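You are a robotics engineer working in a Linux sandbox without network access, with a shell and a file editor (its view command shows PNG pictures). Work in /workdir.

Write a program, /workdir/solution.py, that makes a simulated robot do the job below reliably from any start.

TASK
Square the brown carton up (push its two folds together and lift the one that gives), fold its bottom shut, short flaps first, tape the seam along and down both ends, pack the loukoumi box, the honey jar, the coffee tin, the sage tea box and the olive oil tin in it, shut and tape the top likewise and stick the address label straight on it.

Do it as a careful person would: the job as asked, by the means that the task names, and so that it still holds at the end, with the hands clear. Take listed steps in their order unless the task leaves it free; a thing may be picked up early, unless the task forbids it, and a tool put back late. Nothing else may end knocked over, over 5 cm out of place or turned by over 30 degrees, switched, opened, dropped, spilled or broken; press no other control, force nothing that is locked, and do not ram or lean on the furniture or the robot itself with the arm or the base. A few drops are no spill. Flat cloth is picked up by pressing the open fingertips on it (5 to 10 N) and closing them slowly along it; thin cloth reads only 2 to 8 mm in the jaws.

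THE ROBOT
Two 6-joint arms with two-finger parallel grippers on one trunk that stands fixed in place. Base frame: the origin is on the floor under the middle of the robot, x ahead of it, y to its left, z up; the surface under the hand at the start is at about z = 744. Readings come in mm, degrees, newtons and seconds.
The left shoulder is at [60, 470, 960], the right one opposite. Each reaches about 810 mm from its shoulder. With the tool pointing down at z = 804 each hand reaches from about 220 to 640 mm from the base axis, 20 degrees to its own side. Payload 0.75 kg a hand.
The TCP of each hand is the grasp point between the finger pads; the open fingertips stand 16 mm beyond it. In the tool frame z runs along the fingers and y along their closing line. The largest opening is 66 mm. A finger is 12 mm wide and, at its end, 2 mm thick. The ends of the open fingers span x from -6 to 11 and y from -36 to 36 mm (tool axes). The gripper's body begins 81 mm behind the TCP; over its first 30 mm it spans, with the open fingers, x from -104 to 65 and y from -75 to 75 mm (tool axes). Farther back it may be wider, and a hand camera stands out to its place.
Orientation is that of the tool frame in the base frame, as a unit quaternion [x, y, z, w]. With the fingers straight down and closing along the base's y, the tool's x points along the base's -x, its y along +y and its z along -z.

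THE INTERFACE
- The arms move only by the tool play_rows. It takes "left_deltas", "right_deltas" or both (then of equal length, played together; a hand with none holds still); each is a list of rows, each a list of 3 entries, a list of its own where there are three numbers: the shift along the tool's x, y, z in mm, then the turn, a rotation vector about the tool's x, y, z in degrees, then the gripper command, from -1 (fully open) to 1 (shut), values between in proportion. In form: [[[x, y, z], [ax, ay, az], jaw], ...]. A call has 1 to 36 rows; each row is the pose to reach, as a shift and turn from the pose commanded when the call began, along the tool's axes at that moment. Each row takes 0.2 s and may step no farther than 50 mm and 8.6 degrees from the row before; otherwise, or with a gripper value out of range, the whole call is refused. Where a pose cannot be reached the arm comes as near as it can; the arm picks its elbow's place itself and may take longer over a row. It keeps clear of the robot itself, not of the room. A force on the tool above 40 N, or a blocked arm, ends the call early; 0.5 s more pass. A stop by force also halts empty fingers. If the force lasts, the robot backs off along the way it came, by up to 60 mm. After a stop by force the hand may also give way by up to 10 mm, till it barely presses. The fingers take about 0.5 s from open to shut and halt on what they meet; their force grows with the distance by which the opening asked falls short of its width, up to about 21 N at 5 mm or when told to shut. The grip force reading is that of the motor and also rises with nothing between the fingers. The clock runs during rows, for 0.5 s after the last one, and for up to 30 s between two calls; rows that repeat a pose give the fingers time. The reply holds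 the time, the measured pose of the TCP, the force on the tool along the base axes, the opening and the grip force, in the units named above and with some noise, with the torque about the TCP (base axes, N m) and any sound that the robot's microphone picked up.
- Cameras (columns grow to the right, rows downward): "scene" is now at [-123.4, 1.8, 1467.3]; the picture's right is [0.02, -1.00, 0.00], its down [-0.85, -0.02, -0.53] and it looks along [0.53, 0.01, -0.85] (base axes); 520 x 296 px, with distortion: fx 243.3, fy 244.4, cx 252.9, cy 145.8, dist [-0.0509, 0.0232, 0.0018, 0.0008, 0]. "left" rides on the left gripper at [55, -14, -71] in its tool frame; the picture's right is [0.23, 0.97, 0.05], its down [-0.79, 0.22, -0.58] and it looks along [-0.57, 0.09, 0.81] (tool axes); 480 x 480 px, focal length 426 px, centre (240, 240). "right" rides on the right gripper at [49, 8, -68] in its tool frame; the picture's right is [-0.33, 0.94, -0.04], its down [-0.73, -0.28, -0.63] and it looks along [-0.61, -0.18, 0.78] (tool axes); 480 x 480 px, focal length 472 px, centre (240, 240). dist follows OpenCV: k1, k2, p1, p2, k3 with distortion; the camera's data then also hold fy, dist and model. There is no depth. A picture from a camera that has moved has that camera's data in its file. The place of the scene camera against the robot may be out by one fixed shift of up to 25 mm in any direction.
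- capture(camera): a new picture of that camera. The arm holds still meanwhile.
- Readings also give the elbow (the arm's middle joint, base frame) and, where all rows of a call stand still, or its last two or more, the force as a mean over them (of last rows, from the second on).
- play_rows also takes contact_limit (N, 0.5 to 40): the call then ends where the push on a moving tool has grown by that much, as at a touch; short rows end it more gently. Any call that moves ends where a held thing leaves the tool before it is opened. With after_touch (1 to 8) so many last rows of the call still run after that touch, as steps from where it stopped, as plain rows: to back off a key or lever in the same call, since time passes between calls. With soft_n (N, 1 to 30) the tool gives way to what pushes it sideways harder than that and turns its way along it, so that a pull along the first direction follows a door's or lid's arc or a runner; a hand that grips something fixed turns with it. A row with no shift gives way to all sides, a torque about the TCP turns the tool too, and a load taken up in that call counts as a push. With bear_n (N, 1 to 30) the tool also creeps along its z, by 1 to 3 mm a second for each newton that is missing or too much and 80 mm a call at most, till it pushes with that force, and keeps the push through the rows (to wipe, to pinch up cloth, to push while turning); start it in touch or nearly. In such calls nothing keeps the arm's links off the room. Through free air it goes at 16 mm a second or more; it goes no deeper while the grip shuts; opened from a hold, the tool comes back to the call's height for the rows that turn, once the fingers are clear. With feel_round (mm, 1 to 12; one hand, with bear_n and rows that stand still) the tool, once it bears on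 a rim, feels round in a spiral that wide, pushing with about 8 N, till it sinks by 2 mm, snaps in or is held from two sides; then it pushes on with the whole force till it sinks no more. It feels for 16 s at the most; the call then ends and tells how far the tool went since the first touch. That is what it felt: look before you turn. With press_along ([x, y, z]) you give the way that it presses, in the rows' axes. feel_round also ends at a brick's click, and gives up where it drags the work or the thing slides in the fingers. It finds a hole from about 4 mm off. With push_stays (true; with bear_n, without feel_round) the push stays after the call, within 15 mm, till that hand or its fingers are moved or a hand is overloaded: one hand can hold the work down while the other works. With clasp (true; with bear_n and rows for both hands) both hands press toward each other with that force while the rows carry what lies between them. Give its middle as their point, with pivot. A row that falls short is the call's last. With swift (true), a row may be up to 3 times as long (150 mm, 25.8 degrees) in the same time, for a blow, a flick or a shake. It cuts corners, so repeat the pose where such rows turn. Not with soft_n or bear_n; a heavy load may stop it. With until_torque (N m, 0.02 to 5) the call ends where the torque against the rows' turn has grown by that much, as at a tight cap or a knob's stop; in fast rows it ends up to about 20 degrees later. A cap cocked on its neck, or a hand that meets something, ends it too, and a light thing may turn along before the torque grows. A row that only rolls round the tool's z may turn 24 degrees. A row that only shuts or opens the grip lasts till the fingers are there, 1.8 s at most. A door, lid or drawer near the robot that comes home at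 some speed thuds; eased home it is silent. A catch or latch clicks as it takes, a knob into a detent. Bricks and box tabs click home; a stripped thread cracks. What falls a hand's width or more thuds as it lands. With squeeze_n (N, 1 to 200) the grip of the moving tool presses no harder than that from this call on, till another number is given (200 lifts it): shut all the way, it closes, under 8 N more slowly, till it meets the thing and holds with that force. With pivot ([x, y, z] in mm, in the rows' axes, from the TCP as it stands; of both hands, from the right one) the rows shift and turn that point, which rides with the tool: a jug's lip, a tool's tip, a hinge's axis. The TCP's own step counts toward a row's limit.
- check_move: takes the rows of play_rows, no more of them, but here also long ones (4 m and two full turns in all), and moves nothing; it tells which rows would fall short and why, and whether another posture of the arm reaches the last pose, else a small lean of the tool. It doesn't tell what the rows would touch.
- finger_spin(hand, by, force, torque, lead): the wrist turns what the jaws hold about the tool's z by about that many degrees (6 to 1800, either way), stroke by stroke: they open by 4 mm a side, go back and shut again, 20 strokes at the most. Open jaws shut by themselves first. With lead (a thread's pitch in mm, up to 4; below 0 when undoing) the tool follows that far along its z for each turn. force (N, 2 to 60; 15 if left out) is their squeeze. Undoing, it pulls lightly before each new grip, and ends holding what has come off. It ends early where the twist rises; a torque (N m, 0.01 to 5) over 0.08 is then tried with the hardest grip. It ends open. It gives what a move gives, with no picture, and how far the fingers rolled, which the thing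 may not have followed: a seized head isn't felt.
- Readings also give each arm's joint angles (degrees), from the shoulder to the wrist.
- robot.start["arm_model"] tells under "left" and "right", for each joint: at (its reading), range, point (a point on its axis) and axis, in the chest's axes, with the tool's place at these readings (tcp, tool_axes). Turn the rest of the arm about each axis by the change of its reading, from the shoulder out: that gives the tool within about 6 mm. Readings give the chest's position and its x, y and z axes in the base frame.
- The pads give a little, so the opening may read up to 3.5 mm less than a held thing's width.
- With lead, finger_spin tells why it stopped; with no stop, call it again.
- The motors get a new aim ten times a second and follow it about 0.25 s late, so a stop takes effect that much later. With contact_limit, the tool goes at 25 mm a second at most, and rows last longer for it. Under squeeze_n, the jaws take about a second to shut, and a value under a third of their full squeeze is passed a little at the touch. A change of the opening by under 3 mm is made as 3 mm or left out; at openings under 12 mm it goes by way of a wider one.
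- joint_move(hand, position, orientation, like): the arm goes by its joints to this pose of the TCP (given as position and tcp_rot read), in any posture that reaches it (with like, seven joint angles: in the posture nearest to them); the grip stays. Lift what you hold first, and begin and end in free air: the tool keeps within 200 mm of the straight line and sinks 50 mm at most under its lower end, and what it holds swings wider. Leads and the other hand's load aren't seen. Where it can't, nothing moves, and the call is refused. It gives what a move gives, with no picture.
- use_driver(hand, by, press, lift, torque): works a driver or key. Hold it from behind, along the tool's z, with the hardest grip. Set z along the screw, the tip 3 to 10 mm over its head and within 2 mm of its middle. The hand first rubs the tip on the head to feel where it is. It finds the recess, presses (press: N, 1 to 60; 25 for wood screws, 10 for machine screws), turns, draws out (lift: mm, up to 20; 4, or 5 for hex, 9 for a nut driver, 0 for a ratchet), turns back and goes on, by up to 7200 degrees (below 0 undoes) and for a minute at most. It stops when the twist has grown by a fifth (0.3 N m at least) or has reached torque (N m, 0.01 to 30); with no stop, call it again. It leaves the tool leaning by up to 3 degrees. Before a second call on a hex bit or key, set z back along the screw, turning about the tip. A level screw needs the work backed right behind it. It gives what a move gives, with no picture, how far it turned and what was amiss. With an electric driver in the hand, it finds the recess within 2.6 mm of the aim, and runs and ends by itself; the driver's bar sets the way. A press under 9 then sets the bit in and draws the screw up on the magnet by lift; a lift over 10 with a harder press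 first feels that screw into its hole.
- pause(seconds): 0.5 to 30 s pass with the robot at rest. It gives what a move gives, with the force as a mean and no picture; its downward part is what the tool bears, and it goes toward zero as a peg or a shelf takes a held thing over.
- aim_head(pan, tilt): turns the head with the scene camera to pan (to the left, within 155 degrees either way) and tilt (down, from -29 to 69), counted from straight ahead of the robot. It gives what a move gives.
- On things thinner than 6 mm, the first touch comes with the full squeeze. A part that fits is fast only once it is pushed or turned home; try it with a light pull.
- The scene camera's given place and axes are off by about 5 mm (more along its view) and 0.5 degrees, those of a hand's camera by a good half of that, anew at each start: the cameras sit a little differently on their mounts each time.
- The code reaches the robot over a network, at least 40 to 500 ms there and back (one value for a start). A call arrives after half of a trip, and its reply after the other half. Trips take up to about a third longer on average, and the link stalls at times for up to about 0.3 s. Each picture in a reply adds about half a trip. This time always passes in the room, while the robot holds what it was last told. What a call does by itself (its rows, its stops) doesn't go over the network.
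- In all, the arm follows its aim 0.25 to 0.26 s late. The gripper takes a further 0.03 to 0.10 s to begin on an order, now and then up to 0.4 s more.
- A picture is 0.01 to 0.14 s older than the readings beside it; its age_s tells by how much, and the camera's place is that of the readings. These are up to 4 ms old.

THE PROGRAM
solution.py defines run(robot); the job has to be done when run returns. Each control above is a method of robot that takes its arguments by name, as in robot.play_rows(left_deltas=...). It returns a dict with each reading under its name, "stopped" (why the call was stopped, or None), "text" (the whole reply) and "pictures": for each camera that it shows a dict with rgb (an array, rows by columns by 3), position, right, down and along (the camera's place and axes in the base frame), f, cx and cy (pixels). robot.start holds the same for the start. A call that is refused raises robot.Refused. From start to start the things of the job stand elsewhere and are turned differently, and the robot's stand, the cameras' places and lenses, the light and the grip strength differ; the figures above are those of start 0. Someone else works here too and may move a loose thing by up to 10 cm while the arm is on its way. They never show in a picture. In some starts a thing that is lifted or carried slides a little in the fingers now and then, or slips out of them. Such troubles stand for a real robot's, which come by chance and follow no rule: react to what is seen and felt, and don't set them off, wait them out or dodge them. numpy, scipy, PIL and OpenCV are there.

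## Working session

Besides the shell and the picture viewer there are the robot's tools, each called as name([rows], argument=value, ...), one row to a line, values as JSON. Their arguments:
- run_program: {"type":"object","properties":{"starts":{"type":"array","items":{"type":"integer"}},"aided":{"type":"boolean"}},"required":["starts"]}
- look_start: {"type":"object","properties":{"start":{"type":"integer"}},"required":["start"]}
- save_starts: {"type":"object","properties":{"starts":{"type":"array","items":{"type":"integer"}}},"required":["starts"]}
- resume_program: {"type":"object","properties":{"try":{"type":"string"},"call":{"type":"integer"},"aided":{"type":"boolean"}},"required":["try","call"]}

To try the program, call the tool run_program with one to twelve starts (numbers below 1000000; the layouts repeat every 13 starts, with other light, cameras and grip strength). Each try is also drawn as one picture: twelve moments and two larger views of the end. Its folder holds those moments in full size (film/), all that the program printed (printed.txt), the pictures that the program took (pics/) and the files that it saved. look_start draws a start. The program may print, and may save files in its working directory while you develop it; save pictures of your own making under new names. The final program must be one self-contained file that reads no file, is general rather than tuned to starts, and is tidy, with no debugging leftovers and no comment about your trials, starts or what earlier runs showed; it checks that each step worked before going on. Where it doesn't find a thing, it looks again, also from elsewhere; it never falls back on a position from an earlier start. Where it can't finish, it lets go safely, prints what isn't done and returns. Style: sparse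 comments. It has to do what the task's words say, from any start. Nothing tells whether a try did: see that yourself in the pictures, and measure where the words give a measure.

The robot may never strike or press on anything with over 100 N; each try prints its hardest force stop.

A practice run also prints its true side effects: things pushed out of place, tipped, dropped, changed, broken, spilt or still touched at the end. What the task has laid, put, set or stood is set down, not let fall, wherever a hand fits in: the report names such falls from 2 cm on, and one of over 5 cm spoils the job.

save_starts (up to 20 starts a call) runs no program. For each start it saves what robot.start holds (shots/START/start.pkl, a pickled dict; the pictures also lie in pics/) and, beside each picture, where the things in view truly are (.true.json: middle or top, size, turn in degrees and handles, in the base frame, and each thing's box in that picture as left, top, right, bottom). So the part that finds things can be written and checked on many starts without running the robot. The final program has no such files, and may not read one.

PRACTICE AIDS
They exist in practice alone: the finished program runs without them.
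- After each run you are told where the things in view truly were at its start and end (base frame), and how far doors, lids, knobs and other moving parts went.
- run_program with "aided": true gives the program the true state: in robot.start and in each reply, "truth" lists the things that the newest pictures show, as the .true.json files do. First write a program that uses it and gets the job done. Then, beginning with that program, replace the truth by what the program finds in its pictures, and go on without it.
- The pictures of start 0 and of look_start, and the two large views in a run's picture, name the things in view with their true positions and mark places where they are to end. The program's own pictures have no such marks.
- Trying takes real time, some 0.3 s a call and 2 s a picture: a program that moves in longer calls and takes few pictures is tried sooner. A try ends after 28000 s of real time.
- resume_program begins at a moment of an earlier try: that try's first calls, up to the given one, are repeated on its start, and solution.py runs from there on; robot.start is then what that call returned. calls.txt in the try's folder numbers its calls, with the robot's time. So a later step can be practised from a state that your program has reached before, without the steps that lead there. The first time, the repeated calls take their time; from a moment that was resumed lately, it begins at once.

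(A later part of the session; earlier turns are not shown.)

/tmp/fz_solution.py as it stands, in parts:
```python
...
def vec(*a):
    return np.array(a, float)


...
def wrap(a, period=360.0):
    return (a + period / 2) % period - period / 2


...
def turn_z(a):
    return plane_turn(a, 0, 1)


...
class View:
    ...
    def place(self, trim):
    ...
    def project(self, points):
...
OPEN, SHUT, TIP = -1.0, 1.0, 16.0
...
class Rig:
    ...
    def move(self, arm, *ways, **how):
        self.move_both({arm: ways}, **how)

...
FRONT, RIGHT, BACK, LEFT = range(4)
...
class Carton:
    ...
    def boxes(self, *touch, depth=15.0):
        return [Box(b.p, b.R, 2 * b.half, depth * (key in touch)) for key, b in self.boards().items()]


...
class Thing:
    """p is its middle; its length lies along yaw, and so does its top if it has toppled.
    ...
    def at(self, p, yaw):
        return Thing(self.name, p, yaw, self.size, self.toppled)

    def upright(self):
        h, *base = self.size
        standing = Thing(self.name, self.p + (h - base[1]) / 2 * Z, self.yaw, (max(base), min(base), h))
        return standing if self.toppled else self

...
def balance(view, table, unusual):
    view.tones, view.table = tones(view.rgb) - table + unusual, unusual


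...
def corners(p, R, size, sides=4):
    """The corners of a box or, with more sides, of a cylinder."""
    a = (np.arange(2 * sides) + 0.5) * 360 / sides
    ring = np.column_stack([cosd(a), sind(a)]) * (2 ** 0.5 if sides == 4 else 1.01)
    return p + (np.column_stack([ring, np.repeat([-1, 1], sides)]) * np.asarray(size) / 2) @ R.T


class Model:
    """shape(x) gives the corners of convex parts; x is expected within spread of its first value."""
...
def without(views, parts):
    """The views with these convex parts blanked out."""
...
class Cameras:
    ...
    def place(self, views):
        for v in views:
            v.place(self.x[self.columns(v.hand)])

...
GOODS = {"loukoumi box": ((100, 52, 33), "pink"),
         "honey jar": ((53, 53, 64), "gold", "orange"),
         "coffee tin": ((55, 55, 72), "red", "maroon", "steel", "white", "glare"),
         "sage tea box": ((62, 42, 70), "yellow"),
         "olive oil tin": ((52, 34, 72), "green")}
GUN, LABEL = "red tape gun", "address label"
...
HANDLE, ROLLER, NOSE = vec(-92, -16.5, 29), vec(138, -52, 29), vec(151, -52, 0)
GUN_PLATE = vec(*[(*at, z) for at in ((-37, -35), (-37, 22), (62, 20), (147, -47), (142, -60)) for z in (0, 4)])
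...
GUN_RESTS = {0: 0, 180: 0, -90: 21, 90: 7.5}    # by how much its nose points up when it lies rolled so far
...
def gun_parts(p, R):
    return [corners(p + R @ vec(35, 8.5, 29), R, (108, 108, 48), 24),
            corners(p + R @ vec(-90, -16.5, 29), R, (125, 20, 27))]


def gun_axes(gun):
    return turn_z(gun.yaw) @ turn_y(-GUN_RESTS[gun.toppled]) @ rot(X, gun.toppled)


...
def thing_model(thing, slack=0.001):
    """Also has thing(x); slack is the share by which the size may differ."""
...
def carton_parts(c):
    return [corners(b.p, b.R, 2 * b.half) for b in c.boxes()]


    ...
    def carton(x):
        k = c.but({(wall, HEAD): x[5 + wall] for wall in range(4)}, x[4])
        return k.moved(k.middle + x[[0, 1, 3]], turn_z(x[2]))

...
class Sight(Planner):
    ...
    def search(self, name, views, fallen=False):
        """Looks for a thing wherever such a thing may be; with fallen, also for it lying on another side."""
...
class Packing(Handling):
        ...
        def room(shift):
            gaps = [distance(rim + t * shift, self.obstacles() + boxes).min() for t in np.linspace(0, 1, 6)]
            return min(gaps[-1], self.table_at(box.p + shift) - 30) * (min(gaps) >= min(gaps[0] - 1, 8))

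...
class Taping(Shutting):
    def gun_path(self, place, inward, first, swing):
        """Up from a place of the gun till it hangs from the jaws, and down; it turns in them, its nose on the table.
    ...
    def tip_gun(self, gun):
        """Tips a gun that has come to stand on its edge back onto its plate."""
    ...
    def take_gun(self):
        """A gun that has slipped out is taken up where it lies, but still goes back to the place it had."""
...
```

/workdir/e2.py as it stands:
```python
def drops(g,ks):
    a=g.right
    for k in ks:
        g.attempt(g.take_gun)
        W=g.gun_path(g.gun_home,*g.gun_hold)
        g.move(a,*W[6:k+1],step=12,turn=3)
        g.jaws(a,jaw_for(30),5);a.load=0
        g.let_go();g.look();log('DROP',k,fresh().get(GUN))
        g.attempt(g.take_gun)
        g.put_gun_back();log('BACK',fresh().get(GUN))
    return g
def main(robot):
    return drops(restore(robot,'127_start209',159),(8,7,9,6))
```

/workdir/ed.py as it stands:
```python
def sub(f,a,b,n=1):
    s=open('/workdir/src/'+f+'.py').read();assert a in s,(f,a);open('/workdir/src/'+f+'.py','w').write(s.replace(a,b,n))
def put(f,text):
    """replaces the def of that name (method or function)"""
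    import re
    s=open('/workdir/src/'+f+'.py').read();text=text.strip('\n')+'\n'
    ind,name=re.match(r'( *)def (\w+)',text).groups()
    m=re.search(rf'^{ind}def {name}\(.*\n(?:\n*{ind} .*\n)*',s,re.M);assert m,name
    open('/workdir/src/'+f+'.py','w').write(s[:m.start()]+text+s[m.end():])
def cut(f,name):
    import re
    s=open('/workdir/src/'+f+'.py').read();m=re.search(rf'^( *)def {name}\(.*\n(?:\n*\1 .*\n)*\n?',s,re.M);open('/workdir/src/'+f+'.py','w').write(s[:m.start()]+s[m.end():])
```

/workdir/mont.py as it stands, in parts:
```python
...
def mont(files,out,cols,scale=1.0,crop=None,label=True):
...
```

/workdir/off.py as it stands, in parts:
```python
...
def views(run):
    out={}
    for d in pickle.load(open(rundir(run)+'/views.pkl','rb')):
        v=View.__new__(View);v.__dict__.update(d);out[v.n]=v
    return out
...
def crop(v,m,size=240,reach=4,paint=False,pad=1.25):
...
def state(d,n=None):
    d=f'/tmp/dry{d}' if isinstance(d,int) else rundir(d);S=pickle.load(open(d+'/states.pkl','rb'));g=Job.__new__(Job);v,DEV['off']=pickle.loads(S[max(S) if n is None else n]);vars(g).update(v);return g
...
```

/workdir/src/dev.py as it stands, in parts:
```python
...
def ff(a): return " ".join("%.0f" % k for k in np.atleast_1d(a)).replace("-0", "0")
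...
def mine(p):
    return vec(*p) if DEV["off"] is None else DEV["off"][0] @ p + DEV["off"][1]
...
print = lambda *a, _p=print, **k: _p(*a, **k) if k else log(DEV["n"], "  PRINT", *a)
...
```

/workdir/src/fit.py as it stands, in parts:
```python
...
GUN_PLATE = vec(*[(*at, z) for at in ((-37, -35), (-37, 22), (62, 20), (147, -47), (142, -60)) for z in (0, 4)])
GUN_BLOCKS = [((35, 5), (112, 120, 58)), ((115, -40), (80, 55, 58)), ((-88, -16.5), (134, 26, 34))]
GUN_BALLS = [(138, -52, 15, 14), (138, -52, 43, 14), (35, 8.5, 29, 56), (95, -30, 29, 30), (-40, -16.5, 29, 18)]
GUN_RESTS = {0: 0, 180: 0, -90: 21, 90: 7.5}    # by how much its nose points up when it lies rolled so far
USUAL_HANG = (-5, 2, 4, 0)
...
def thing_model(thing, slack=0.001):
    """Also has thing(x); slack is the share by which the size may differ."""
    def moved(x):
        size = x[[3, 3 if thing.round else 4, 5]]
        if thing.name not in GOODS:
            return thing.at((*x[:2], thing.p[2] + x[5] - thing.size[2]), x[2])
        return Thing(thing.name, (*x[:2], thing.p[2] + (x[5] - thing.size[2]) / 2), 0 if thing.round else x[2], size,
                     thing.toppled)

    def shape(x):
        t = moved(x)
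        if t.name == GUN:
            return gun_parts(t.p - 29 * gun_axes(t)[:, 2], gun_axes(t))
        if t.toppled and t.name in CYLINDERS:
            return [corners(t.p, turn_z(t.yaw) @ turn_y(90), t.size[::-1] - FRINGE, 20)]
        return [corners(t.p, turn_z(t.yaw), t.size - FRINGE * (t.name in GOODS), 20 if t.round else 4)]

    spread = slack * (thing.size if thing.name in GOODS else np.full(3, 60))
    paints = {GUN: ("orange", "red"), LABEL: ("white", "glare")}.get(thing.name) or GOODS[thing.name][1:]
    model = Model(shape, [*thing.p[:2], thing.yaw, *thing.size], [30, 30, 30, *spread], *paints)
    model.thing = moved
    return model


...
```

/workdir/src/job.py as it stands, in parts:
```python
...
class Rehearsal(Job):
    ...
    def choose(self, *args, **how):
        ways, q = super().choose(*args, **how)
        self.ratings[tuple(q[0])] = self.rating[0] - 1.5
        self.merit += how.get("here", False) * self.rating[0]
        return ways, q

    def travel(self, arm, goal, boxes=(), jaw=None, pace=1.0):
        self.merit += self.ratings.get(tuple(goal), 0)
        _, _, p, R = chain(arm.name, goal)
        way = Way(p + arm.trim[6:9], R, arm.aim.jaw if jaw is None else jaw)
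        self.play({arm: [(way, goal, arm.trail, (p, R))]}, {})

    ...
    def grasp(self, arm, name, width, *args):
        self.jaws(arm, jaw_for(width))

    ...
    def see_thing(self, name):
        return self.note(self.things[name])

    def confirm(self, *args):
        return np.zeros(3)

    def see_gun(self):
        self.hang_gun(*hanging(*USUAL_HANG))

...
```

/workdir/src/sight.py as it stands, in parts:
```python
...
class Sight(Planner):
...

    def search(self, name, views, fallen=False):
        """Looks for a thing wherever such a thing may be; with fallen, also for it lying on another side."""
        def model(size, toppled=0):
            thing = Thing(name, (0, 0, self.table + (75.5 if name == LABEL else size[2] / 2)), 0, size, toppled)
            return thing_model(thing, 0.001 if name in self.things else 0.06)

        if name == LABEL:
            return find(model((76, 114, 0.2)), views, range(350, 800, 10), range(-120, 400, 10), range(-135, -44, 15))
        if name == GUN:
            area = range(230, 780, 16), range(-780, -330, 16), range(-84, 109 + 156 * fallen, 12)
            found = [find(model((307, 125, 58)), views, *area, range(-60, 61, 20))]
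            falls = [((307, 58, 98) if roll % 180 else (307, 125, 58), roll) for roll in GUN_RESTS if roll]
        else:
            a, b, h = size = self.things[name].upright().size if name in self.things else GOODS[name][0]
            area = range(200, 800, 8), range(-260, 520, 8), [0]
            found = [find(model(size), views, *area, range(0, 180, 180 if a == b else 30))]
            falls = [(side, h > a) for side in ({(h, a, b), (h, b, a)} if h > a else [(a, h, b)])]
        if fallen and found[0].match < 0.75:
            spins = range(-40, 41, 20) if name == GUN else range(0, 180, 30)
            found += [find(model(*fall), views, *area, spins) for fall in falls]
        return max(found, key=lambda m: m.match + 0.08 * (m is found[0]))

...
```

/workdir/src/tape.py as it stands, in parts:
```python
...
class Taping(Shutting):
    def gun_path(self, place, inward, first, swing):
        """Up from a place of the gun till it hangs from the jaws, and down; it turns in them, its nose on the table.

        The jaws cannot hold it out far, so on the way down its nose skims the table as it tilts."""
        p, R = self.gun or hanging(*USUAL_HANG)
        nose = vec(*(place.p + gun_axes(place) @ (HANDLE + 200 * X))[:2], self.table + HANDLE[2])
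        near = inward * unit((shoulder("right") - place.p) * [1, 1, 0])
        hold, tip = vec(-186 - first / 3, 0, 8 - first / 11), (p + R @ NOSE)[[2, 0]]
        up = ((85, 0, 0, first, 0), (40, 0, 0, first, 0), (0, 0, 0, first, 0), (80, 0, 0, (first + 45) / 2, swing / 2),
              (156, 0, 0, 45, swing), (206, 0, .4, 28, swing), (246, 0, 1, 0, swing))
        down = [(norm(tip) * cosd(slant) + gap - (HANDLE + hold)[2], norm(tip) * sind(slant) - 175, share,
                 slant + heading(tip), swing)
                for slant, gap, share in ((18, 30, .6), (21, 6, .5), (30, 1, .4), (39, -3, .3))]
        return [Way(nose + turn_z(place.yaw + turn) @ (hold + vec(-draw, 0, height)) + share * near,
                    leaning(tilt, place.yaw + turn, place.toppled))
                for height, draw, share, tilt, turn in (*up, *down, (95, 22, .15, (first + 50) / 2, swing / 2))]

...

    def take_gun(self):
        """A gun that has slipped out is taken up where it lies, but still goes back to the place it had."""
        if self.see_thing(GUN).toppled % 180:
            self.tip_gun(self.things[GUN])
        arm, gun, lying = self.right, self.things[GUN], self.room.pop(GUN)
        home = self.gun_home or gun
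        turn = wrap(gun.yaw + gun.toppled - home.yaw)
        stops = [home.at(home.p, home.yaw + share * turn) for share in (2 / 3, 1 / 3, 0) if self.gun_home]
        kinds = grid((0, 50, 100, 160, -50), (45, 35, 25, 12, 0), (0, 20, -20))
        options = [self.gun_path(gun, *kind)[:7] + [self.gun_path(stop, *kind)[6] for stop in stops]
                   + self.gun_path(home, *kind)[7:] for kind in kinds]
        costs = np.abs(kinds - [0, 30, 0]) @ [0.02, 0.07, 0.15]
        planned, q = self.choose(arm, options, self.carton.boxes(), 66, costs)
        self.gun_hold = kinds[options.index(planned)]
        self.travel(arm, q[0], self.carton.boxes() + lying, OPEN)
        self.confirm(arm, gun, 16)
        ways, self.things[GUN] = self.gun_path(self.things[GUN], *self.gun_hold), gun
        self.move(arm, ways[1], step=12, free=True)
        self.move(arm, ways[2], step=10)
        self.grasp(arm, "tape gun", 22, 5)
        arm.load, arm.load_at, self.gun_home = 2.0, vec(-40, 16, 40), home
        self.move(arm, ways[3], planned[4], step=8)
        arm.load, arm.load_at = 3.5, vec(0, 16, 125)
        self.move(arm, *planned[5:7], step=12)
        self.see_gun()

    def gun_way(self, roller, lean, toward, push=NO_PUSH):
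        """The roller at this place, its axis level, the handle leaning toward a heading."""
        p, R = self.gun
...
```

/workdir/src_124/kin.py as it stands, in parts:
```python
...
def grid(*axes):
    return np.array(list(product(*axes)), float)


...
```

View /workdir/v/a.png

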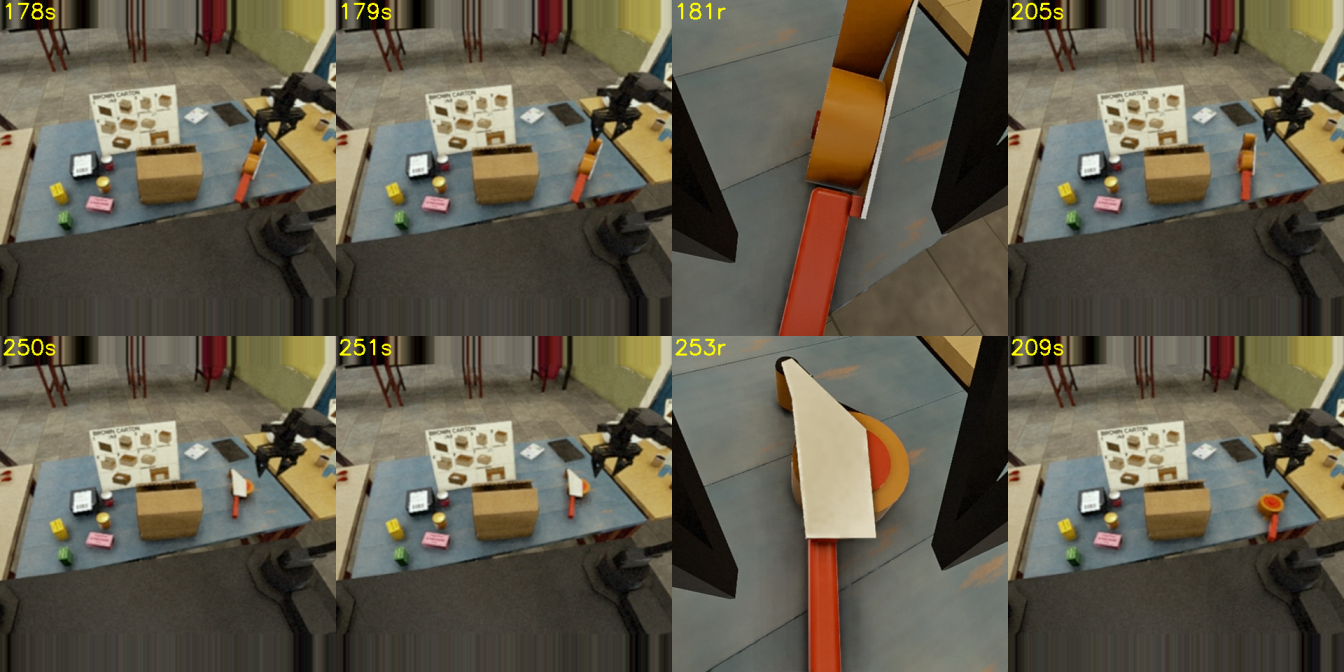

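```bash
cd /workdir && sed -n 80,110p off.py; cat > t1.py <<'E'
from off import *
V=views('133:209');g=state('133:209',186)
ims=[]
for ns,p,yaw,roll in (((179,181,183),(381,-522,782),-36,-90),((251,253,255),(491,-538,760),-24,180),((209,211,213),(362,-597,762),-22,0)):
    t=Thing(GUN,mine(p) if roll else p,yaw,(307,125,58),roll);R=gun_axes(t);o=t.p-29*R[:,2]
    parts=gun_parts(o,R)+[o+GUN_PLATE@R.T,corners(o+R@ROLLER,R,(26,26,48),12),o+vec(*[(*a,z) for a in ((78,42),(148,-44)) for z in (5,53)])@R.T]
    for n in ns:
        v=V[n];im=(255*(v.rgb[:,:,::-1]/255.)**.7).astype(np.uint8).copy();k=1;c=np.zeros(2)
        if not v.hand:
            c=v.project(t.p[None])[0].round()-48;k=5;im=cv2.resize(im[int(c[1]):int(c[1])+96,int(c[0]):int(c[0])+96],(480,480),interpolation=cv2.INTER_CUBIC)
        for q in parts: cv2.polylines(im,[cv2.convexHull(((v.project(q)-c+.5)*k).astype(np.int32))],True,(0,255,0))
        ims.append(im)
mont(ims,'v/a.png',3,0.8)
E
python3 t1.py
```

```text
    WHY.clear()
    try: f();return 'ok'
    except Trouble as e: return ' / '.join(ff2(max([w for w in WHY if w[0]==h],key=lambda w:w[2])) for h in 'lr' if any(w[0]==h for w in WHY)) or str(e)
def ff2(w): return ' '.join(map(str,w))
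def state(d,n=None):
    d=f'/tmp/dry{d}' if isinstance(d,int) else rundir(d);S=pickle.load(open(d+'/states.pkl','rb'));g=Job.__new__(Job);v,DEV['off']=pickle.loads(S[max(S) if n is None else n]);vars(g).update(v);return g
def seen(run,n=10**6):
    S=[s for s in pickle.load(open(rundir(run)+'/seen.pkl','rb')) if s[1]<n][-1]
    g=Job.__new__(Job);d,DEV['off']=pickle.loads(S[2]);vars(g).update(d);return g
Job.debug=Job.spy=lambda *a:None
```

View /workdir/v/a.png

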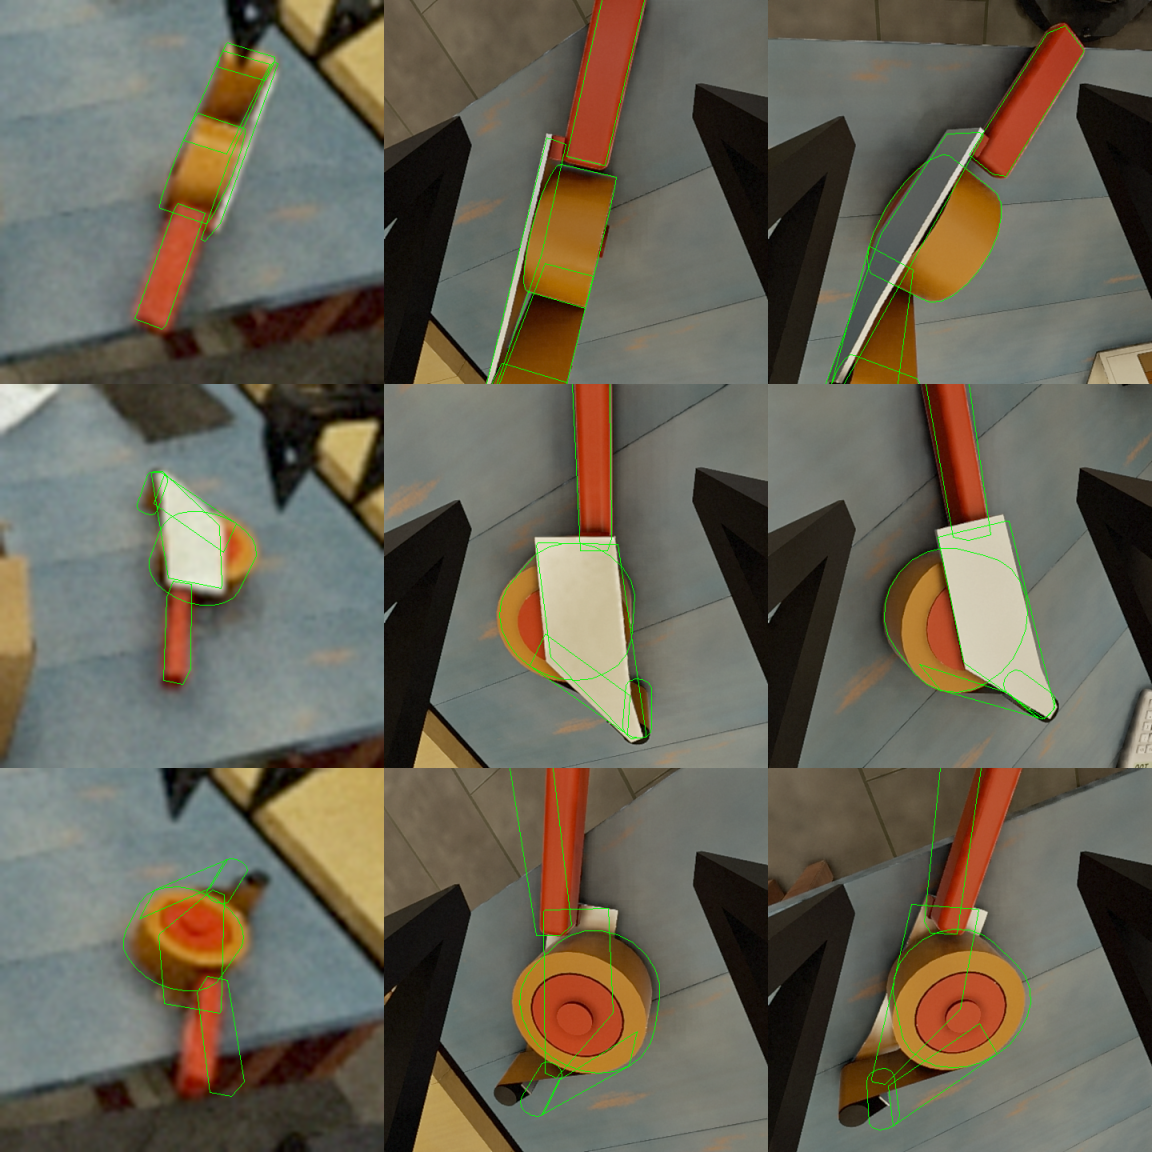

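```bash
cd /workdir && python3 - <<'E'
from ed import *
sub('fit','GUN_RESTS = {0: 0, 180: 0,','GUN_RESTS = {0: 0, 180: 4,')
sub('fit','GUN_BLOCKS = [','GUN_TAPE = vec(*[(*at, z) for at in ((80, -5), (147, -57)) for z in (5, 53)])\nGUN_BLOCKS = [')
sub('fit','''            return gun_parts(t.p - 29 * gun_axes(t)[:, 2], gun_axes(t))''','''            R = gun_axes(t)
            p = t.p - 29 * R[:, 2]
            return gun_parts(p, R) + [p + part @ R.T for part in (GUN_PLATE, GUN_TAPE) if t.toppled]''')
sub('fit','''    model = Model(shape, [*thing.p[:2], thing.yaw''','''    if thing.name == GUN and thing.toppled:
        paints += ("white", "steel", "glare")
    model = Model(shape, [*thing.p[:2], thing.yaw''')
sub('tape','''        nose = vec(*(place.p + gun_axes(place) @ (HANDLE + 200 * X))[:2], self.table + HANDLE[2])
''','''        nose = vec(*place.p[:2], self.table) + gun_axes(place) @ (HANDLE - 29 * Z) + turn_z(place.yaw) @ vec(200, 0, 29)
''')
E
cat > t1.py <<'E'
from off import *
import time
V=views('133:209');g=state('133:209',186)
for v in V.values(): balance(v,*g.tints[v.hand])
_f=find
def find(m,*a,**k):
    t=time.time();r=_f(m,*a,**k);th=r.thing(r.x);print('    ',th.toppled,ff(th.p),'%.0f'%th.yaw,'%.2f/%d'%(r.match,r.tries),'%.0fs'%(time.time()-t));return r
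for ns,p,yaw,roll in (((179,181,183),(381,-522,782),-36,-90),((188,190,192),(408,-482,782),-19,-90),((251,253,255),(491,-538,760),-24,180),((209,211,213),(362,-597,762),-35,0)):
    for k in (ns[:1],ns):
        print(k,p,yaw,roll);g.search(GUN,without([V[n] for n in k],carton_parts(g.carton)),True)
E
python3 t1.py
```

```text
(179,) (381, -522, 782) -36 -90
(179, 181, 183) (381, -522, 782) -36 -90
(188,) (408, -482, 782) -19 -90
(188, 190, 192) (408, -482, 782) -19 -90
(251,) (491, -538, 760) -24 180
(251, 253, 255) (491, -538, 760) -24 180
(209,) (362, -597, 762) -35 0
(209, 211, 213) (362, -597, 762) -35 0
```

```bash
cd /workdir && sed -i 's/^for ns,p,yaw/import off;off.find=find\nfor ns,p,yaw/' t1.py && python3 t1.py
```

```text
(179,) (381, -522, 782) -36 -90
     0 419 -542 762 -37 0.32/85 1s
     180 485 -599 762 134 0.37/83 1s
     -90 381 -523 782 -36 0.72/103 0s
     90 496 -616 782 146 0.53/74 0s
(179, 181, 183) (381, -522, 782) -36 -90
     0 232 -424 762 143 0.29/241 2s
     180 431 -562 762 128 0.18/388 1s
     -90 382 -521 782 -36 0.50/495 1s
     90 437 -563 782 147 0.30/386 1s
(188,) (408, -482, 782) -19 -90
     0 386 -466 762 -24 0.32/92 1s
     180 407 -500 762 -18 0.36/111 0s
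     -90 409 -482 782 -18 0.68/117 0s
     90 408 -490 782 -21 0.50/97 0s
(188, 190, 192) (408, -482, 782) -19 -90
     0 553 -575 762 -29 0.16/260 1s
     180 421 -504 762 -21 0.22/460 1s
     -90 409 -481 782 -19 0.55/507 0s
     90 407 -485 782 -21 0.31/467 1s
(251,) (491, -538, 760) -24 180
     0 495 -504 762 -26 0.40/81 1s
     180 489 -535 762 -24 0.58/104 0s
     -90 394 -493 782 161 0.36/82 0s
     90 509 -541 782 -30 0.32/85 0s
(251, 253, 255) (491, -538, 760) -24 180
     0 317 -456 762 155 0.52/228 1s
     180 489 -537 762 -25 0.58/474 0s
     -90 358 -476 782 163 0.14/330 1s
     90 475 -517 782 -27 0.19/448 1s
(209,) (362, -597, 762) -35 0
     0 358 -595 762 -33 0.72/91 0s
     180 408 -636 762 128 0.31/99 0s
     -90 324 -541 782 159 0.27/88 0s
     90 358 -601 782 -25 0.27/105 0s
(209, 211, 213) (362, -597, 762) -35 0
     0 362 -597 762 -32 0.74/414 0s
     180 415 -638 762 135 0.19/428 1s
     -90 414 -592 782 108 0.20/367 1s
     90 369 -617 782 132 0.15/465 1s
```

```bash
cd /workdir && python3 - <<'E'
from ed import *
put('sight','''    def search(self, name, views, fallen=False):
        """Looks for a thing wherever such a thing may be; with fallen, also for it lying on another side."""
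        def model(size, toppled=0):
            thing = Thing(name, (0, 0, self.table + (75.5 if name == LABEL else size[2] / 2)), 0, size, toppled)
            return thing_model(thing, 0.001 if name in self.things else 0.06)

        if name == LABEL:
            return find(model((76, 114, 0.2)), views, range(350, 800, 10), range(-120, 400, 10), range(-135, -44, 15))
        if name == GUN:
            area = views, range(230, 780, 16), range(-780, -330, 16), range(-84, 265 if fallen else 109, 12)
            found = [find(model((307, 58, 98) if roll % 180 else (307, 125, 58), roll), *area, range(-60, 61, 20))
                     for roll in GUN_RESTS if fallen or not roll]
            return max(found, key=lambda m: m.match * m.hits)
        a, b, h = size = self.things[name].upright().size if name in self.things else GOODS[name][0]
        area = views, range(200, 800, 8), range(-260, 520, 8)
        found = [find(model(size), *area, spins=range(0, 180, 180 if a == b else 30))]
        if fallen and found[0].match < 0.75:
            found += [find(model(side, h > a), *area, spins=range(0, 180, 30))
                      for side in ({(h, a, b), (h, b, a)} if h > a else [(a, h, b)])]
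        return max(found, key=lambda m: m.match + 0.08 * (m is found[0]))
''')
E
cat > t1.py <<'E'
from off import *
V=views('133:209');g=state('133:209',186)
for v in V.values(): balance(v,*g.tints[v.hand])
ims=[]
for ns in ((179,181,183),(188,190,192),(251,253,255)):
    vs=without([V[n] for n in ns],carton_parts(g.carton));m=g.search(GUN,vs,True);print(m.x,m.match)
    ims+=[crop(v,m,330,paint=True,pad=1.0) for v in vs]
mont(ims,'v/a.png',3,1)
E
python3 t1.py
```

```text
[ 381.9 -521.1  -36.3  307.    58.    98. ] 0.5040160642570282
[ 409.  -480.8  -18.7  307.    58.    98. ] 0.5529411764705883
[ 489.  -536.6  -24.5  307.   125.    58. ] 0.5849056603773585
```

View /workdir/v/a.png

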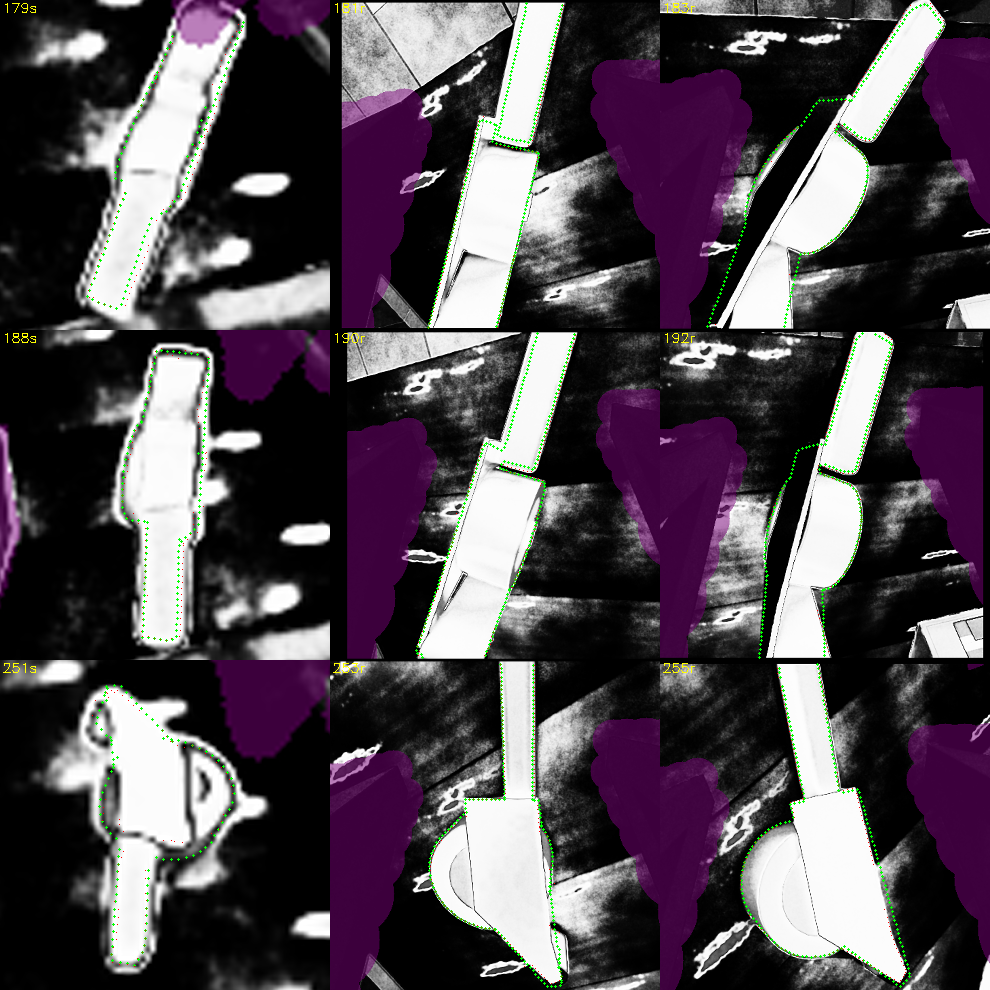

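```bash
cd /workdir && cat > t1.py <<'E'
from off import *
import off
V=views('133:209');g=state('133:209',186)
for v in V.values(): balance(v,*g.tints[v.hand])
_t=thing_model
for extra in ((),('white',),('white','brown'),('white','glare'),('white','steel')):
    def tm(t,*a):
        m=_t(t,*a)
        if t.toppled: m.paints=('orange','red')+extra
        return m
    off.thing_model=tm;out=[]
    for ns in ((179,181,183),(188,190,192),(251,253,255)):
        for k in (1,3):
            vs=without([V[n] for n in ns[:k]],carton_parts(g.carton));m=g.search(GUN,vs,True);out.append('%d %s %.2f |'%(m.thing(m.x).toppled,ff(m.x[:3]),m.match))
    print(extra,*out)
E
python3 t1.py
```

```text
() 90 460 -583 142 0.65 | -90 384 -522 -36 0.50 | 90 489 -514 159 0.55 | -90 410 -480 -19 0.49 | 180 205 -668 -96 0.54 | 0 317 -456 155 0.52 |
('white',) -90 381 -523 -36 0.63 | -90 382 -521 -36 0.56 | -90 408 -482 -18 0.66 | -90 409 -481 -19 0.54 | 180 488 -536 -24 0.60 | 180 489 -537 -24 0.66 |
('white', 'brown') -90 383 -522 -36 0.54 | -90 382 -521 -36 0.56 | -90 410 -483 -18 0.65 | -90 409 -481 -19 0.58 | 180 488 -536 -24 0.69 | 180 489 -537 -25 0.71 |
('white', 'glare') -90 381 -523 -36 0.63 | -90 382 -521 -36 0.56 | -90 408 -482 -18 0.66 | -90 409 -481 -19 0.54 | 180 488 -536 -24 0.60 | 180 489 -537 -24 0.66 |
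('white', 'steel') -90 381 -523 -36 0.72 | -90 382 -521 -36 0.50 | -90 409 -482 -18 0.68 | -90 409 -481 -19 0.55 | 180 489 -535 -24 0.58 | 180 489 -537 -25 0.58 |
```

```bash
cd /workdir && sed -i 's/paints += ("white", "steel", "glare")/paints += ("white", "glare")/' src/fit.py && sed -i 's/(8,7,9,6)/(7,8,9,6,10)/' e2.py && ./mk e2.py; cat > dl <<'E'
#!/bin/bash
cd /workdir; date; ./lg $1 | grep -e DROP -e BACK -e TROUBLE -e FAIL -e PRINT -e '^ T .*None' -e '^ conf' -e '!!' -e ' end ' | sed "s/{'name': 'red tape gun', //; s/'size[^]]*\], //; s/'foot_top.*//" | cut -c1-150
E
chmod +x dl
```

```text
(no output)
```

resume_program(try="runs/127_start209", call=159, aided=true)

```text
start 209: the program ran to its end; ended at 672 s after 126 calls; force stops 0; side effects: none; picture: runs/134_start209/film.png
truly, at the start (base frame, mm): brown carton middle [457.0, -129.0, 734.0], turned -91.0 degrees; loukoumi box middle [330.0, 147.0, 750.0], turned -108.0 degrees; brown carton inside top [412.0, -129.0, 816.0], turned -91.0 degrees; honey jar middle [419.0, 130.0, 764.0], turned -179.0 degrees; coffee tin middle [550.0, 115.0, 766.0], turned -69.0 degrees; sage tea box middle [400.0, 317.0, 768.0], turned -157.0 degrees; olive oil tin middle [270.0, 275.0, 766.0], turned 2.0 degrees; address label middle [519.0, 220.0, 808.0], turned -86.0 degrees; brown carton front bottom flap middle [365.0, -128.0, 734.0], turned to 0.0 degrees (shut 90.0, open 0.0); brown carton left bottom flap middle [370.0, -88.0, 741.0], turned to 0.0 degrees (shut 90.0, open 0.0); brown carton left wall middle [458.0, -89.0, 741.0], turned to 2.0 degrees (shut 90.0, open 0.0); brown carton back bottom flap middle [363.0, -288.0, 744.0], turned to 0.0 degrees (shut 90.0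, open 0.0); brown carton back wall middle [454.0, -289.0, 744.0], turned to 178.0 degrees (shut 90.0, open 0.0); brown carton front top flap middle [548.0, -131.0, 734.0], turned to 0.0 degrees (shut 90.0, open 0.0); brown carton left top flap middle [545.0, -91.0, 741.0], turned to 0.0 degrees (shut 90.0, open 0.0); brown carton back top flap middle [545.0, -291.0, 744.0], turned to 0.0 degrees (shut 90.0, open 0.0)
truly, at the end (base frame, mm): brown carton middle [308.0, -141.0, 864.0], turned -93.0 degrees; loukoumi box middle [330.0, 147.0, 750.0], turned -108.0 degrees; honey jar middle [419.0, 130.0, 764.0], turned -179.0 degrees; coffee tin middle [550.0, 115.0, 766.0], turned -69.0 degrees; sage tea box middle [400.0, 317.0, 768.0], turned -157.0 degrees; olive oil tin middle [270.0, 275.0, 766.0], turned 2.0 degrees; address label middle [519.0, 220.0, 808.0], turned -86.0 degrees; brown carton right wall middle [382.0, -268.0, 864.0], turned to 89.8 degrees (shut 90.0, open 0.0); brown carton right bottom flap middle [384.0, -227.0, 913.0], turned to 87.3 degrees (shut 90.0, open 0.0); red tape gun middle [456.0, -494.0, 760.0], turned -28.0 degrees; brown carton right top flap middle [382.0, -268.0, 777.0], turned to -0.0 degrees (shut 90.0, open 0.0); brown carton front bottom flap middle [337.0, -143.0, 943.0], turned to 46.7 degrees (shut 90.0, open 0.0); brown carton back bottom flap middle [439.0, -149.0, 940.0], turned to 51.0 degrees (shut 90.0, open 0.0); notched rail middle [350.0, 729.0, 767.0], turned -42.0 degrees; notched rail middle [375.0, 757.0, 767.0], turned -42.0 degrees; brown carton back wall middle [471.0, -151.0, 864.0], turned to 90.2 degrees (shut 90.0, open 0.0)
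truly, parts that move: brown carton front bottom flap turns from 90 (shut) to 0 (open) degrees: 0 at the start, 0 to 46.7 on the way, 46.7 at the end; brown carton left bottom flap turns from 90 (shut) to 0 (open) degrees: 0 at the start, 0 to 87.1 on the way, 87.1 at the end; brown carton left wall turns from 90 (shut) to 0 (open) degrees: 2 at the start, 2 to 89.8 on the way, 89.8 at the end; brown carton back bottom flap turns from 90 (shut) to 0 (open) degrees: 0 at the start, 0 to 51 on the way, 51 at the end; brown carton back wall turns from 90 (shut) to 0 (open) degrees: 178 at the start, 90.2 to 178 on the way, 90.2 at the end; brown carton front top flap turns from 90 (shut) to 0 (open) degrees: 0 at the start, 0 to 0.7 on the way, 0.7 at the end; brown carton left top flap turns from 90 (shut) to 0 (open) degrees: 0 at the start, 0 to 0 on the way, 0 at the end; brown carton back top flap turns from 90 (shut) to 0 (open) degrees: 0 at the start, 0 to 0 on the way, 0 at the end
```

```bash
cd /workdir && ./dl 134:209
```

```text
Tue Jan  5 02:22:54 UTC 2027
 conf 163 0 0 0 0.59/107 true 0 0 -2
DROP 7 'centre': [508.0, -542.0, 760.0], 'yaw': -49.0, 'tilt': 176, 
 T 184 red tape gun 506 -541 762 toppled 307 125 58 y-50 0.05/81 0.73/99 None
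 conf 187 0 1 0 0.70/175 true 3 1 -1
BACK 'centre': [484.0, -533.0, 761.0], 'yaw': -32.0, 'tilt': 0, 
 conf 207 3 2 0 0.62/113 true 3 3 -2
DROP 8 'centre': [456.0, -494.0, 760.0], 'yaw': -28.0, 'tilt': 176, 
 T 227 red tape gun 454 -493 762 toppled 307 125 58 y-29 0.15/83 0.72/108 None
227 PRINT Once more, as there is no room for the right hand (-inf mm).
239 PRINT Once more, as there is no room for the right hand (-inf mm).
249 PRINT Once more, as there is no room for the right hand (-inf mm).
261 PRINT Once more, as there is no room for the right hand (-inf mm).
273 PRINT Once more, as there is no room for the right hand (-inf mm).
FAIL drops > attempt > take_gun > choose <run_path>.Trouble: there is no room for the right hand (-inf mm)
```

```bash
cd /workdir && grep -n "LIMITS =" -A2 src/kin.py; cat > t1.py <<'E'
from off import *
g=state('134:209',159);g.gun=None;g.gun_home=None
del g.room[GUN]
kinds = grid((0, 50, 100, 160, -50), (45, 35, 25, 12, 0), (0, 20, -20,45,-45))
for x,y in ((330,-620),(400,-560),(456,-494),(550,-560),(630,-480),(630,-590)):
    s=''
    for yaw in range(-90,121,10):
        t=Thing(GUN,(x,y,g.table+29),yaw,(307,125,58),180)
        try: g.choose(g.right,[g.gun_path(t,*k)[:7] for k in kinds],[],66,mate=False);s+='#'
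        except Trouble: s+='.'
    print(x,y,s)
E
python3 t1.py
```

```text
73:LIMITS = np.array([[-175, 175], [-104, 70], [20, 170], [-175, 175], [-105, 126], [-175, 175]], float)
74-
75-
330 -620 ######........########
400 -560 ########.#############
456 -494 #########.############
550 -560 ########.#############
630 -480 #########.###########.
630 -590 ########.##########...
```

```bash
cd /workdir && cat > t1.py <<'E'
from off import *
g=state('134:209',159);g.gun=None;g.gun_home=None
del g.room[GUN]
kinds = grid((0, 100, -50), (45, 25, 0), (0, 20, -20,45,-45))
for x,y,hy in ((346,-621,28),(355,-634,7),(400,-585,5),(433,-574,54),(483,-536,-32),(563,-511,-19),(624,-469,-9),(620,-590,40),(536,-576,9)):
    s='';home=Thing(GUN,(x,y,g.table+29),hy,(307,125,58),0)
    for yaw in range(hy-50,hy+51,10):
        t=Thing(GUN,(x-20,y+20,g.table+29),yaw,(307,125,58),180);c='.'
        turn = wrap(t.yaw + 180 - home.yaw)
        for ch,tt in (('o',None),('+',turn-360*np.sign(turn)),('#',turn)):
            stops=[] if tt is None else [home.at(home.p, home.yaw + share * tt) for share in (.75,.5,.25, 0)]
            try: g.choose(g.right,[g.gun_path(t,*k)[:7]+[g.gun_path(st,*k)[6] for st in stops]+g.gun_path(home,*k)[7:]*bool(stops) for k in kinds],[],66,mate=False);c=ch
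            except Trouble: pass
        s+=c
    print(x,y,hy,s)
E
python3 t1.py
```

```text
346 -621 28 ........###
355 -634 7 #........##
400 -585 5 ###.+######
433 -574 54 +++++######
483 -536 -32 #####+++o##
563 -511 -19 #####++.###
624 -469 -9 #####++####
620 -590 40 .++++######
536 -576 9 ###.+######
```

```bash
cd /workdir && python3 - <<'E'
from ed import *
put('tape','''    def take_gun(self):
        """A gun that has slipped out is taken up where it lies, but still goes back to the place it had."""
        if self.see_thing(GUN).toppled % 180:
            self.tip_gun(self.things[GUN])
        arm, gun, lying = self.right, self.things[GUN], self.room.pop(GUN)
        home = self.gun_home or gun
        turn = wrap(gun.yaw + gun.toppled - home.yaw)
        swings, turns = ((0, 20, -20, 45, -45), (turn % 360, turn % -360)) if gun.toppled else ((0, 20, -20), [turn])
        kinds, options = grid((0, 50, 100, 160, -50), (45, 35, 25, 12, 0), swings, turns), []
        for *hold, turn in kinds:
            stops = [home.at(home.p, home.yaw + share * turn) for share in (0.75, 0.5, 0.25, 0) if self.gun_home]
            options.append(self.gun_path(gun, *hold)[:7] + [self.gun_path(stop, *hold)[6] for stop in stops]
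                           + self.gun_path(home, *hold)[7:])
        costs = np.abs(kinds[:, :3] - [0, 30, 0]) @ [0.02, 0.07, 0.15]
        planned, q = self.choose(arm, options, self.carton.boxes(), 66, costs)
        self.gun_hold = kinds[options.index(planned), :3]
        self.travel(arm, q[0], self.carton.boxes() + lying, OPEN)
        self.confirm(arm, gun, 16)
        ways, self.things[GUN] = self.gun_path(self.things[GUN], *self.gun_hold), gun
        self.move(arm, ways[1], step=12, free=True)
        self.move(arm, ways[2], step=10)
        self.grasp(arm, "tape gun", 22, 5)
        arm.load, arm.load_at, self.gun_home = 2.0, vec(-40, 16, 40), home
        self.move(arm, ways[3], planned[4], step=8)
        arm.load, arm.load_at = 3.5, vec(0, 16, 125)
        self.move(arm, *planned[5:-5], step=12)
        self.see_gun()
''')
E
sed -i 's/(7,8,9,6,10)/(8,9,6,10,8)/' e2.py && ./mk e2.py
```

```text
(no output)
```

resume_program(try="runs/127_start209", call=159, aided=true)

```text
start 209: the program ran to its end; ended at 840 s after 219 calls; force stops 0; side effects: parcel gun is still touched; picture: runs/135_start209/film.png
truly, at the start (base frame, mm): brown carton middle [457.0, -129.0, 734.0], turned -91.0 degrees; loukoumi box middle [330.0, 147.0, 750.0], turned -108.0 degrees; brown carton inside top [412.0, -129.0, 816.0], turned -91.0 degrees; honey jar middle [419.0, 130.0, 764.0], turned -179.0 degrees; coffee tin middle [550.0, 115.0, 766.0], turned -69.0 degrees; sage tea box middle [400.0, 317.0, 768.0], turned -157.0 degrees; olive oil tin middle [270.0, 275.0, 766.0], turned 2.0 degrees; address label middle [519.0, 220.0, 808.0], turned -86.0 degrees; brown carton front bottom flap middle [365.0, -128.0, 734.0], turned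 to 0.0 degrees (shut 90.0, open 0.0); brown carton left bottom flap middle [370.0, -88.0, 741.0], turned to 0.0 degrees (shut 90.0, open 0.0); brown carton left wall middle [458.0, -89.0, 741.0], turned to 2.0 degrees (shut 90.0, open 0.0); brown carton back bottom flap middle [363.0, -288.0, 744.0], turned to 0.0 degrees (shut 90.0, open 0.0); brown carton back wall middle [454.0, -289.0, 744.0], turned to 178.0 degrees (shut 90.0, open 0.0); brown carton front top flap middle [548.0, -131.0, 734.0], turned to 0.0 degrees (shut 90.0, open 0.0); brown carton left top flap middle [545.0, -91.0, 741.0], turned to 0.0 degrees (shut 90.0, open 0.0); brown carton back top flap middle [545.0, -291.0, 744.0], turned to 0.0 degrees (shut 90.0, open 0.0)
truly, at the end (base frame, mm): brown carton middle [308.0, -141.0, 864.0], turned -93.0 degrees; loukoumi box middle [330.0, 147.0, 750.0], turned -108.0 degrees; honey jar middle [419.0, 130.0, 764.0], turned -179.0 degrees; coffee tin middle [550.0, 115.0, 766.0], turned -69.0 degrees; sage tea box middle [400.0, 317.0, 768.0], turned -157.0 degrees; olive oil tin middle [270.0, 275.0, 766.0], turned 2.0 degrees; address label middle [519.0, 220.0, 808.0], turned -86.0 degrees; red tape gun middle [513.0, -550.0, 888.0], turned -31.0 degrees; brown carton right bottom flap middle [384.0, -227.0, 913.0], turned to 87.3 degrees (shut 90.0, open 0.0); notched rail middle [350.0, 729.0, 767.0], turned -42.0 degrees; notched rail middle [375.0, 757.0, 767.0], turned -42.0 degrees; brown carton back bottom flap middle [439.0, -149.0, 940.0], turned to 51.0 degrees (shut 90.0, open 0.0); wind shield middle [401.0, 785.0, 782.0], turned -42.0 degrees; brown carton back wall middle [471.0, -151.0, 864.0], turned to 90.2 degrees (shut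 90.0, open 0.0); slotted rack middle [375.0, 757.0, 743.0], turned -42.0 degrees; brown carton front bottom flap middle [337.0, -143.0, 943.0], turned to 46.7 degrees (shut 90.0, open 0.0)
truly, parts that move: brown carton front bottom flap turns from 90 (shut) to 0 (open) degrees: 0 at the start, 0 to 46.7 on the way, 46.7 at the end; brown carton left bottom flap turns from 90 (shut) to 0 (open) degrees: 0 at the start, 0 to 87.1 on the way, 87.1 at the end; brown carton left wall turns from 90 (shut) to 0 (open) degrees: 2 at the start, 2 to 89.8 on the way, 89.8 at the end; brown carton back bottom flap turns from 90 (shut) to 0 (open) degrees: 0 at the start, 0 to 51 on the way, 51 at the end; brown carton back wall turns from 90 (shut) to 0 (open) degrees: 178 at the start, 90.2 to 178 on the way, 90.2 at the end; brown carton front top flap turns from 90 (shut) to 0 (open) degrees: 0 at the start, 0 to 0.7 on the way, 0.7 at the end; brown carton left top flap turns from 90 (shut) to 0 (open) degrees: 0 at the start, 0 to 0 on the way, 0 at the end; brown carton back top flap turns from 90 (shut) to 0 (open) degrees: 0 at the start, 0 to 0 on the way, 0 at the end
```

```bash
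cd /workdir && ./dl 135:209
```

```text
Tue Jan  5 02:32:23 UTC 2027
 conf 163 0 0 0 0.61/103 true 0 0 -2
DROP 8 'centre': [467.0, -503.0, 760.0], 'yaw': -35.0, 'tilt': 175, 
 T 184 red tape gun 464 -502 762 toppled 307 125 58 y-36 0.10/84 0.70/111 None
 conf 187 2 7 0 0.69/162 true 6 8 -1
BACK 'centre': [484.0, -533.0, 761.0], 'yaw': -32.0, 'tilt': 0, 
 conf 207 2 3 0 0.55/113 true 3 3 -2
DROP 9 'centre': [370.0, -514.0, 761.0], 'yaw': -48.0, 'tilt': 0, 
 T 227 red tape gun 371 -514 762 0.02/79 0.81/90 None
 conf 230 1 -1 0 0.55/121 true 0 1 0
BACK 'centre': [480.0, -534.0, 761.0], 'yaw': -32.0, 'tilt': 0, 
 conf 249 -1 2 0 0.64/100 true -1 2 -2
DROP 6 'centre': [365.0, -552.0, 782.0], 'yaw': -121.0, 'tilt': 90, 
 T 269 red tape gun 363 -554 782 toppled 307 58 98 y239 0.01/82 0.51/135 None
 T 278 red tape gun 318 -507 762 0.81/105 0.82/354 None
 conf 281 -2 0 0 0.61/198 true 3 1 0
BACK 'centre': [478.0, -534.0, 761.0], 'yaw': -32.0, 'tilt': 0, 
 conf 300 -3 2 0 0.62/109 true -3 2 -2
DROP 10 'centre': [412.0, -578.0, 761.0], 'yaw': -10.0, 'tilt': 0, 
 T 320 red tape gun 413 -577 762 0.06/82 0.81/92 None
 conf 323 0 0 0 0.68/208 true -1 0 0
BACK 'centre': [480.0, -534.0, 761.0], 'yaw': -32.0, 'tilt': 0, 
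 conf 342 -2 2 0 0.73/194 true -1 2 -2
DROP 8 'centre': [476.0, -508.0, 760.0], 'yaw': -14.0, 'tilt': 175, 
 T 362 red tape gun 473 -506 762 toppled 307 125 58 y-15 0.29/80 0.68/105 None
 conf 366 0 7 0 0.63/231 true 2 8 -1
FAIL drops > put_gun_back > move <run_path>.Trouble: a place is out of the right hand's reach
```

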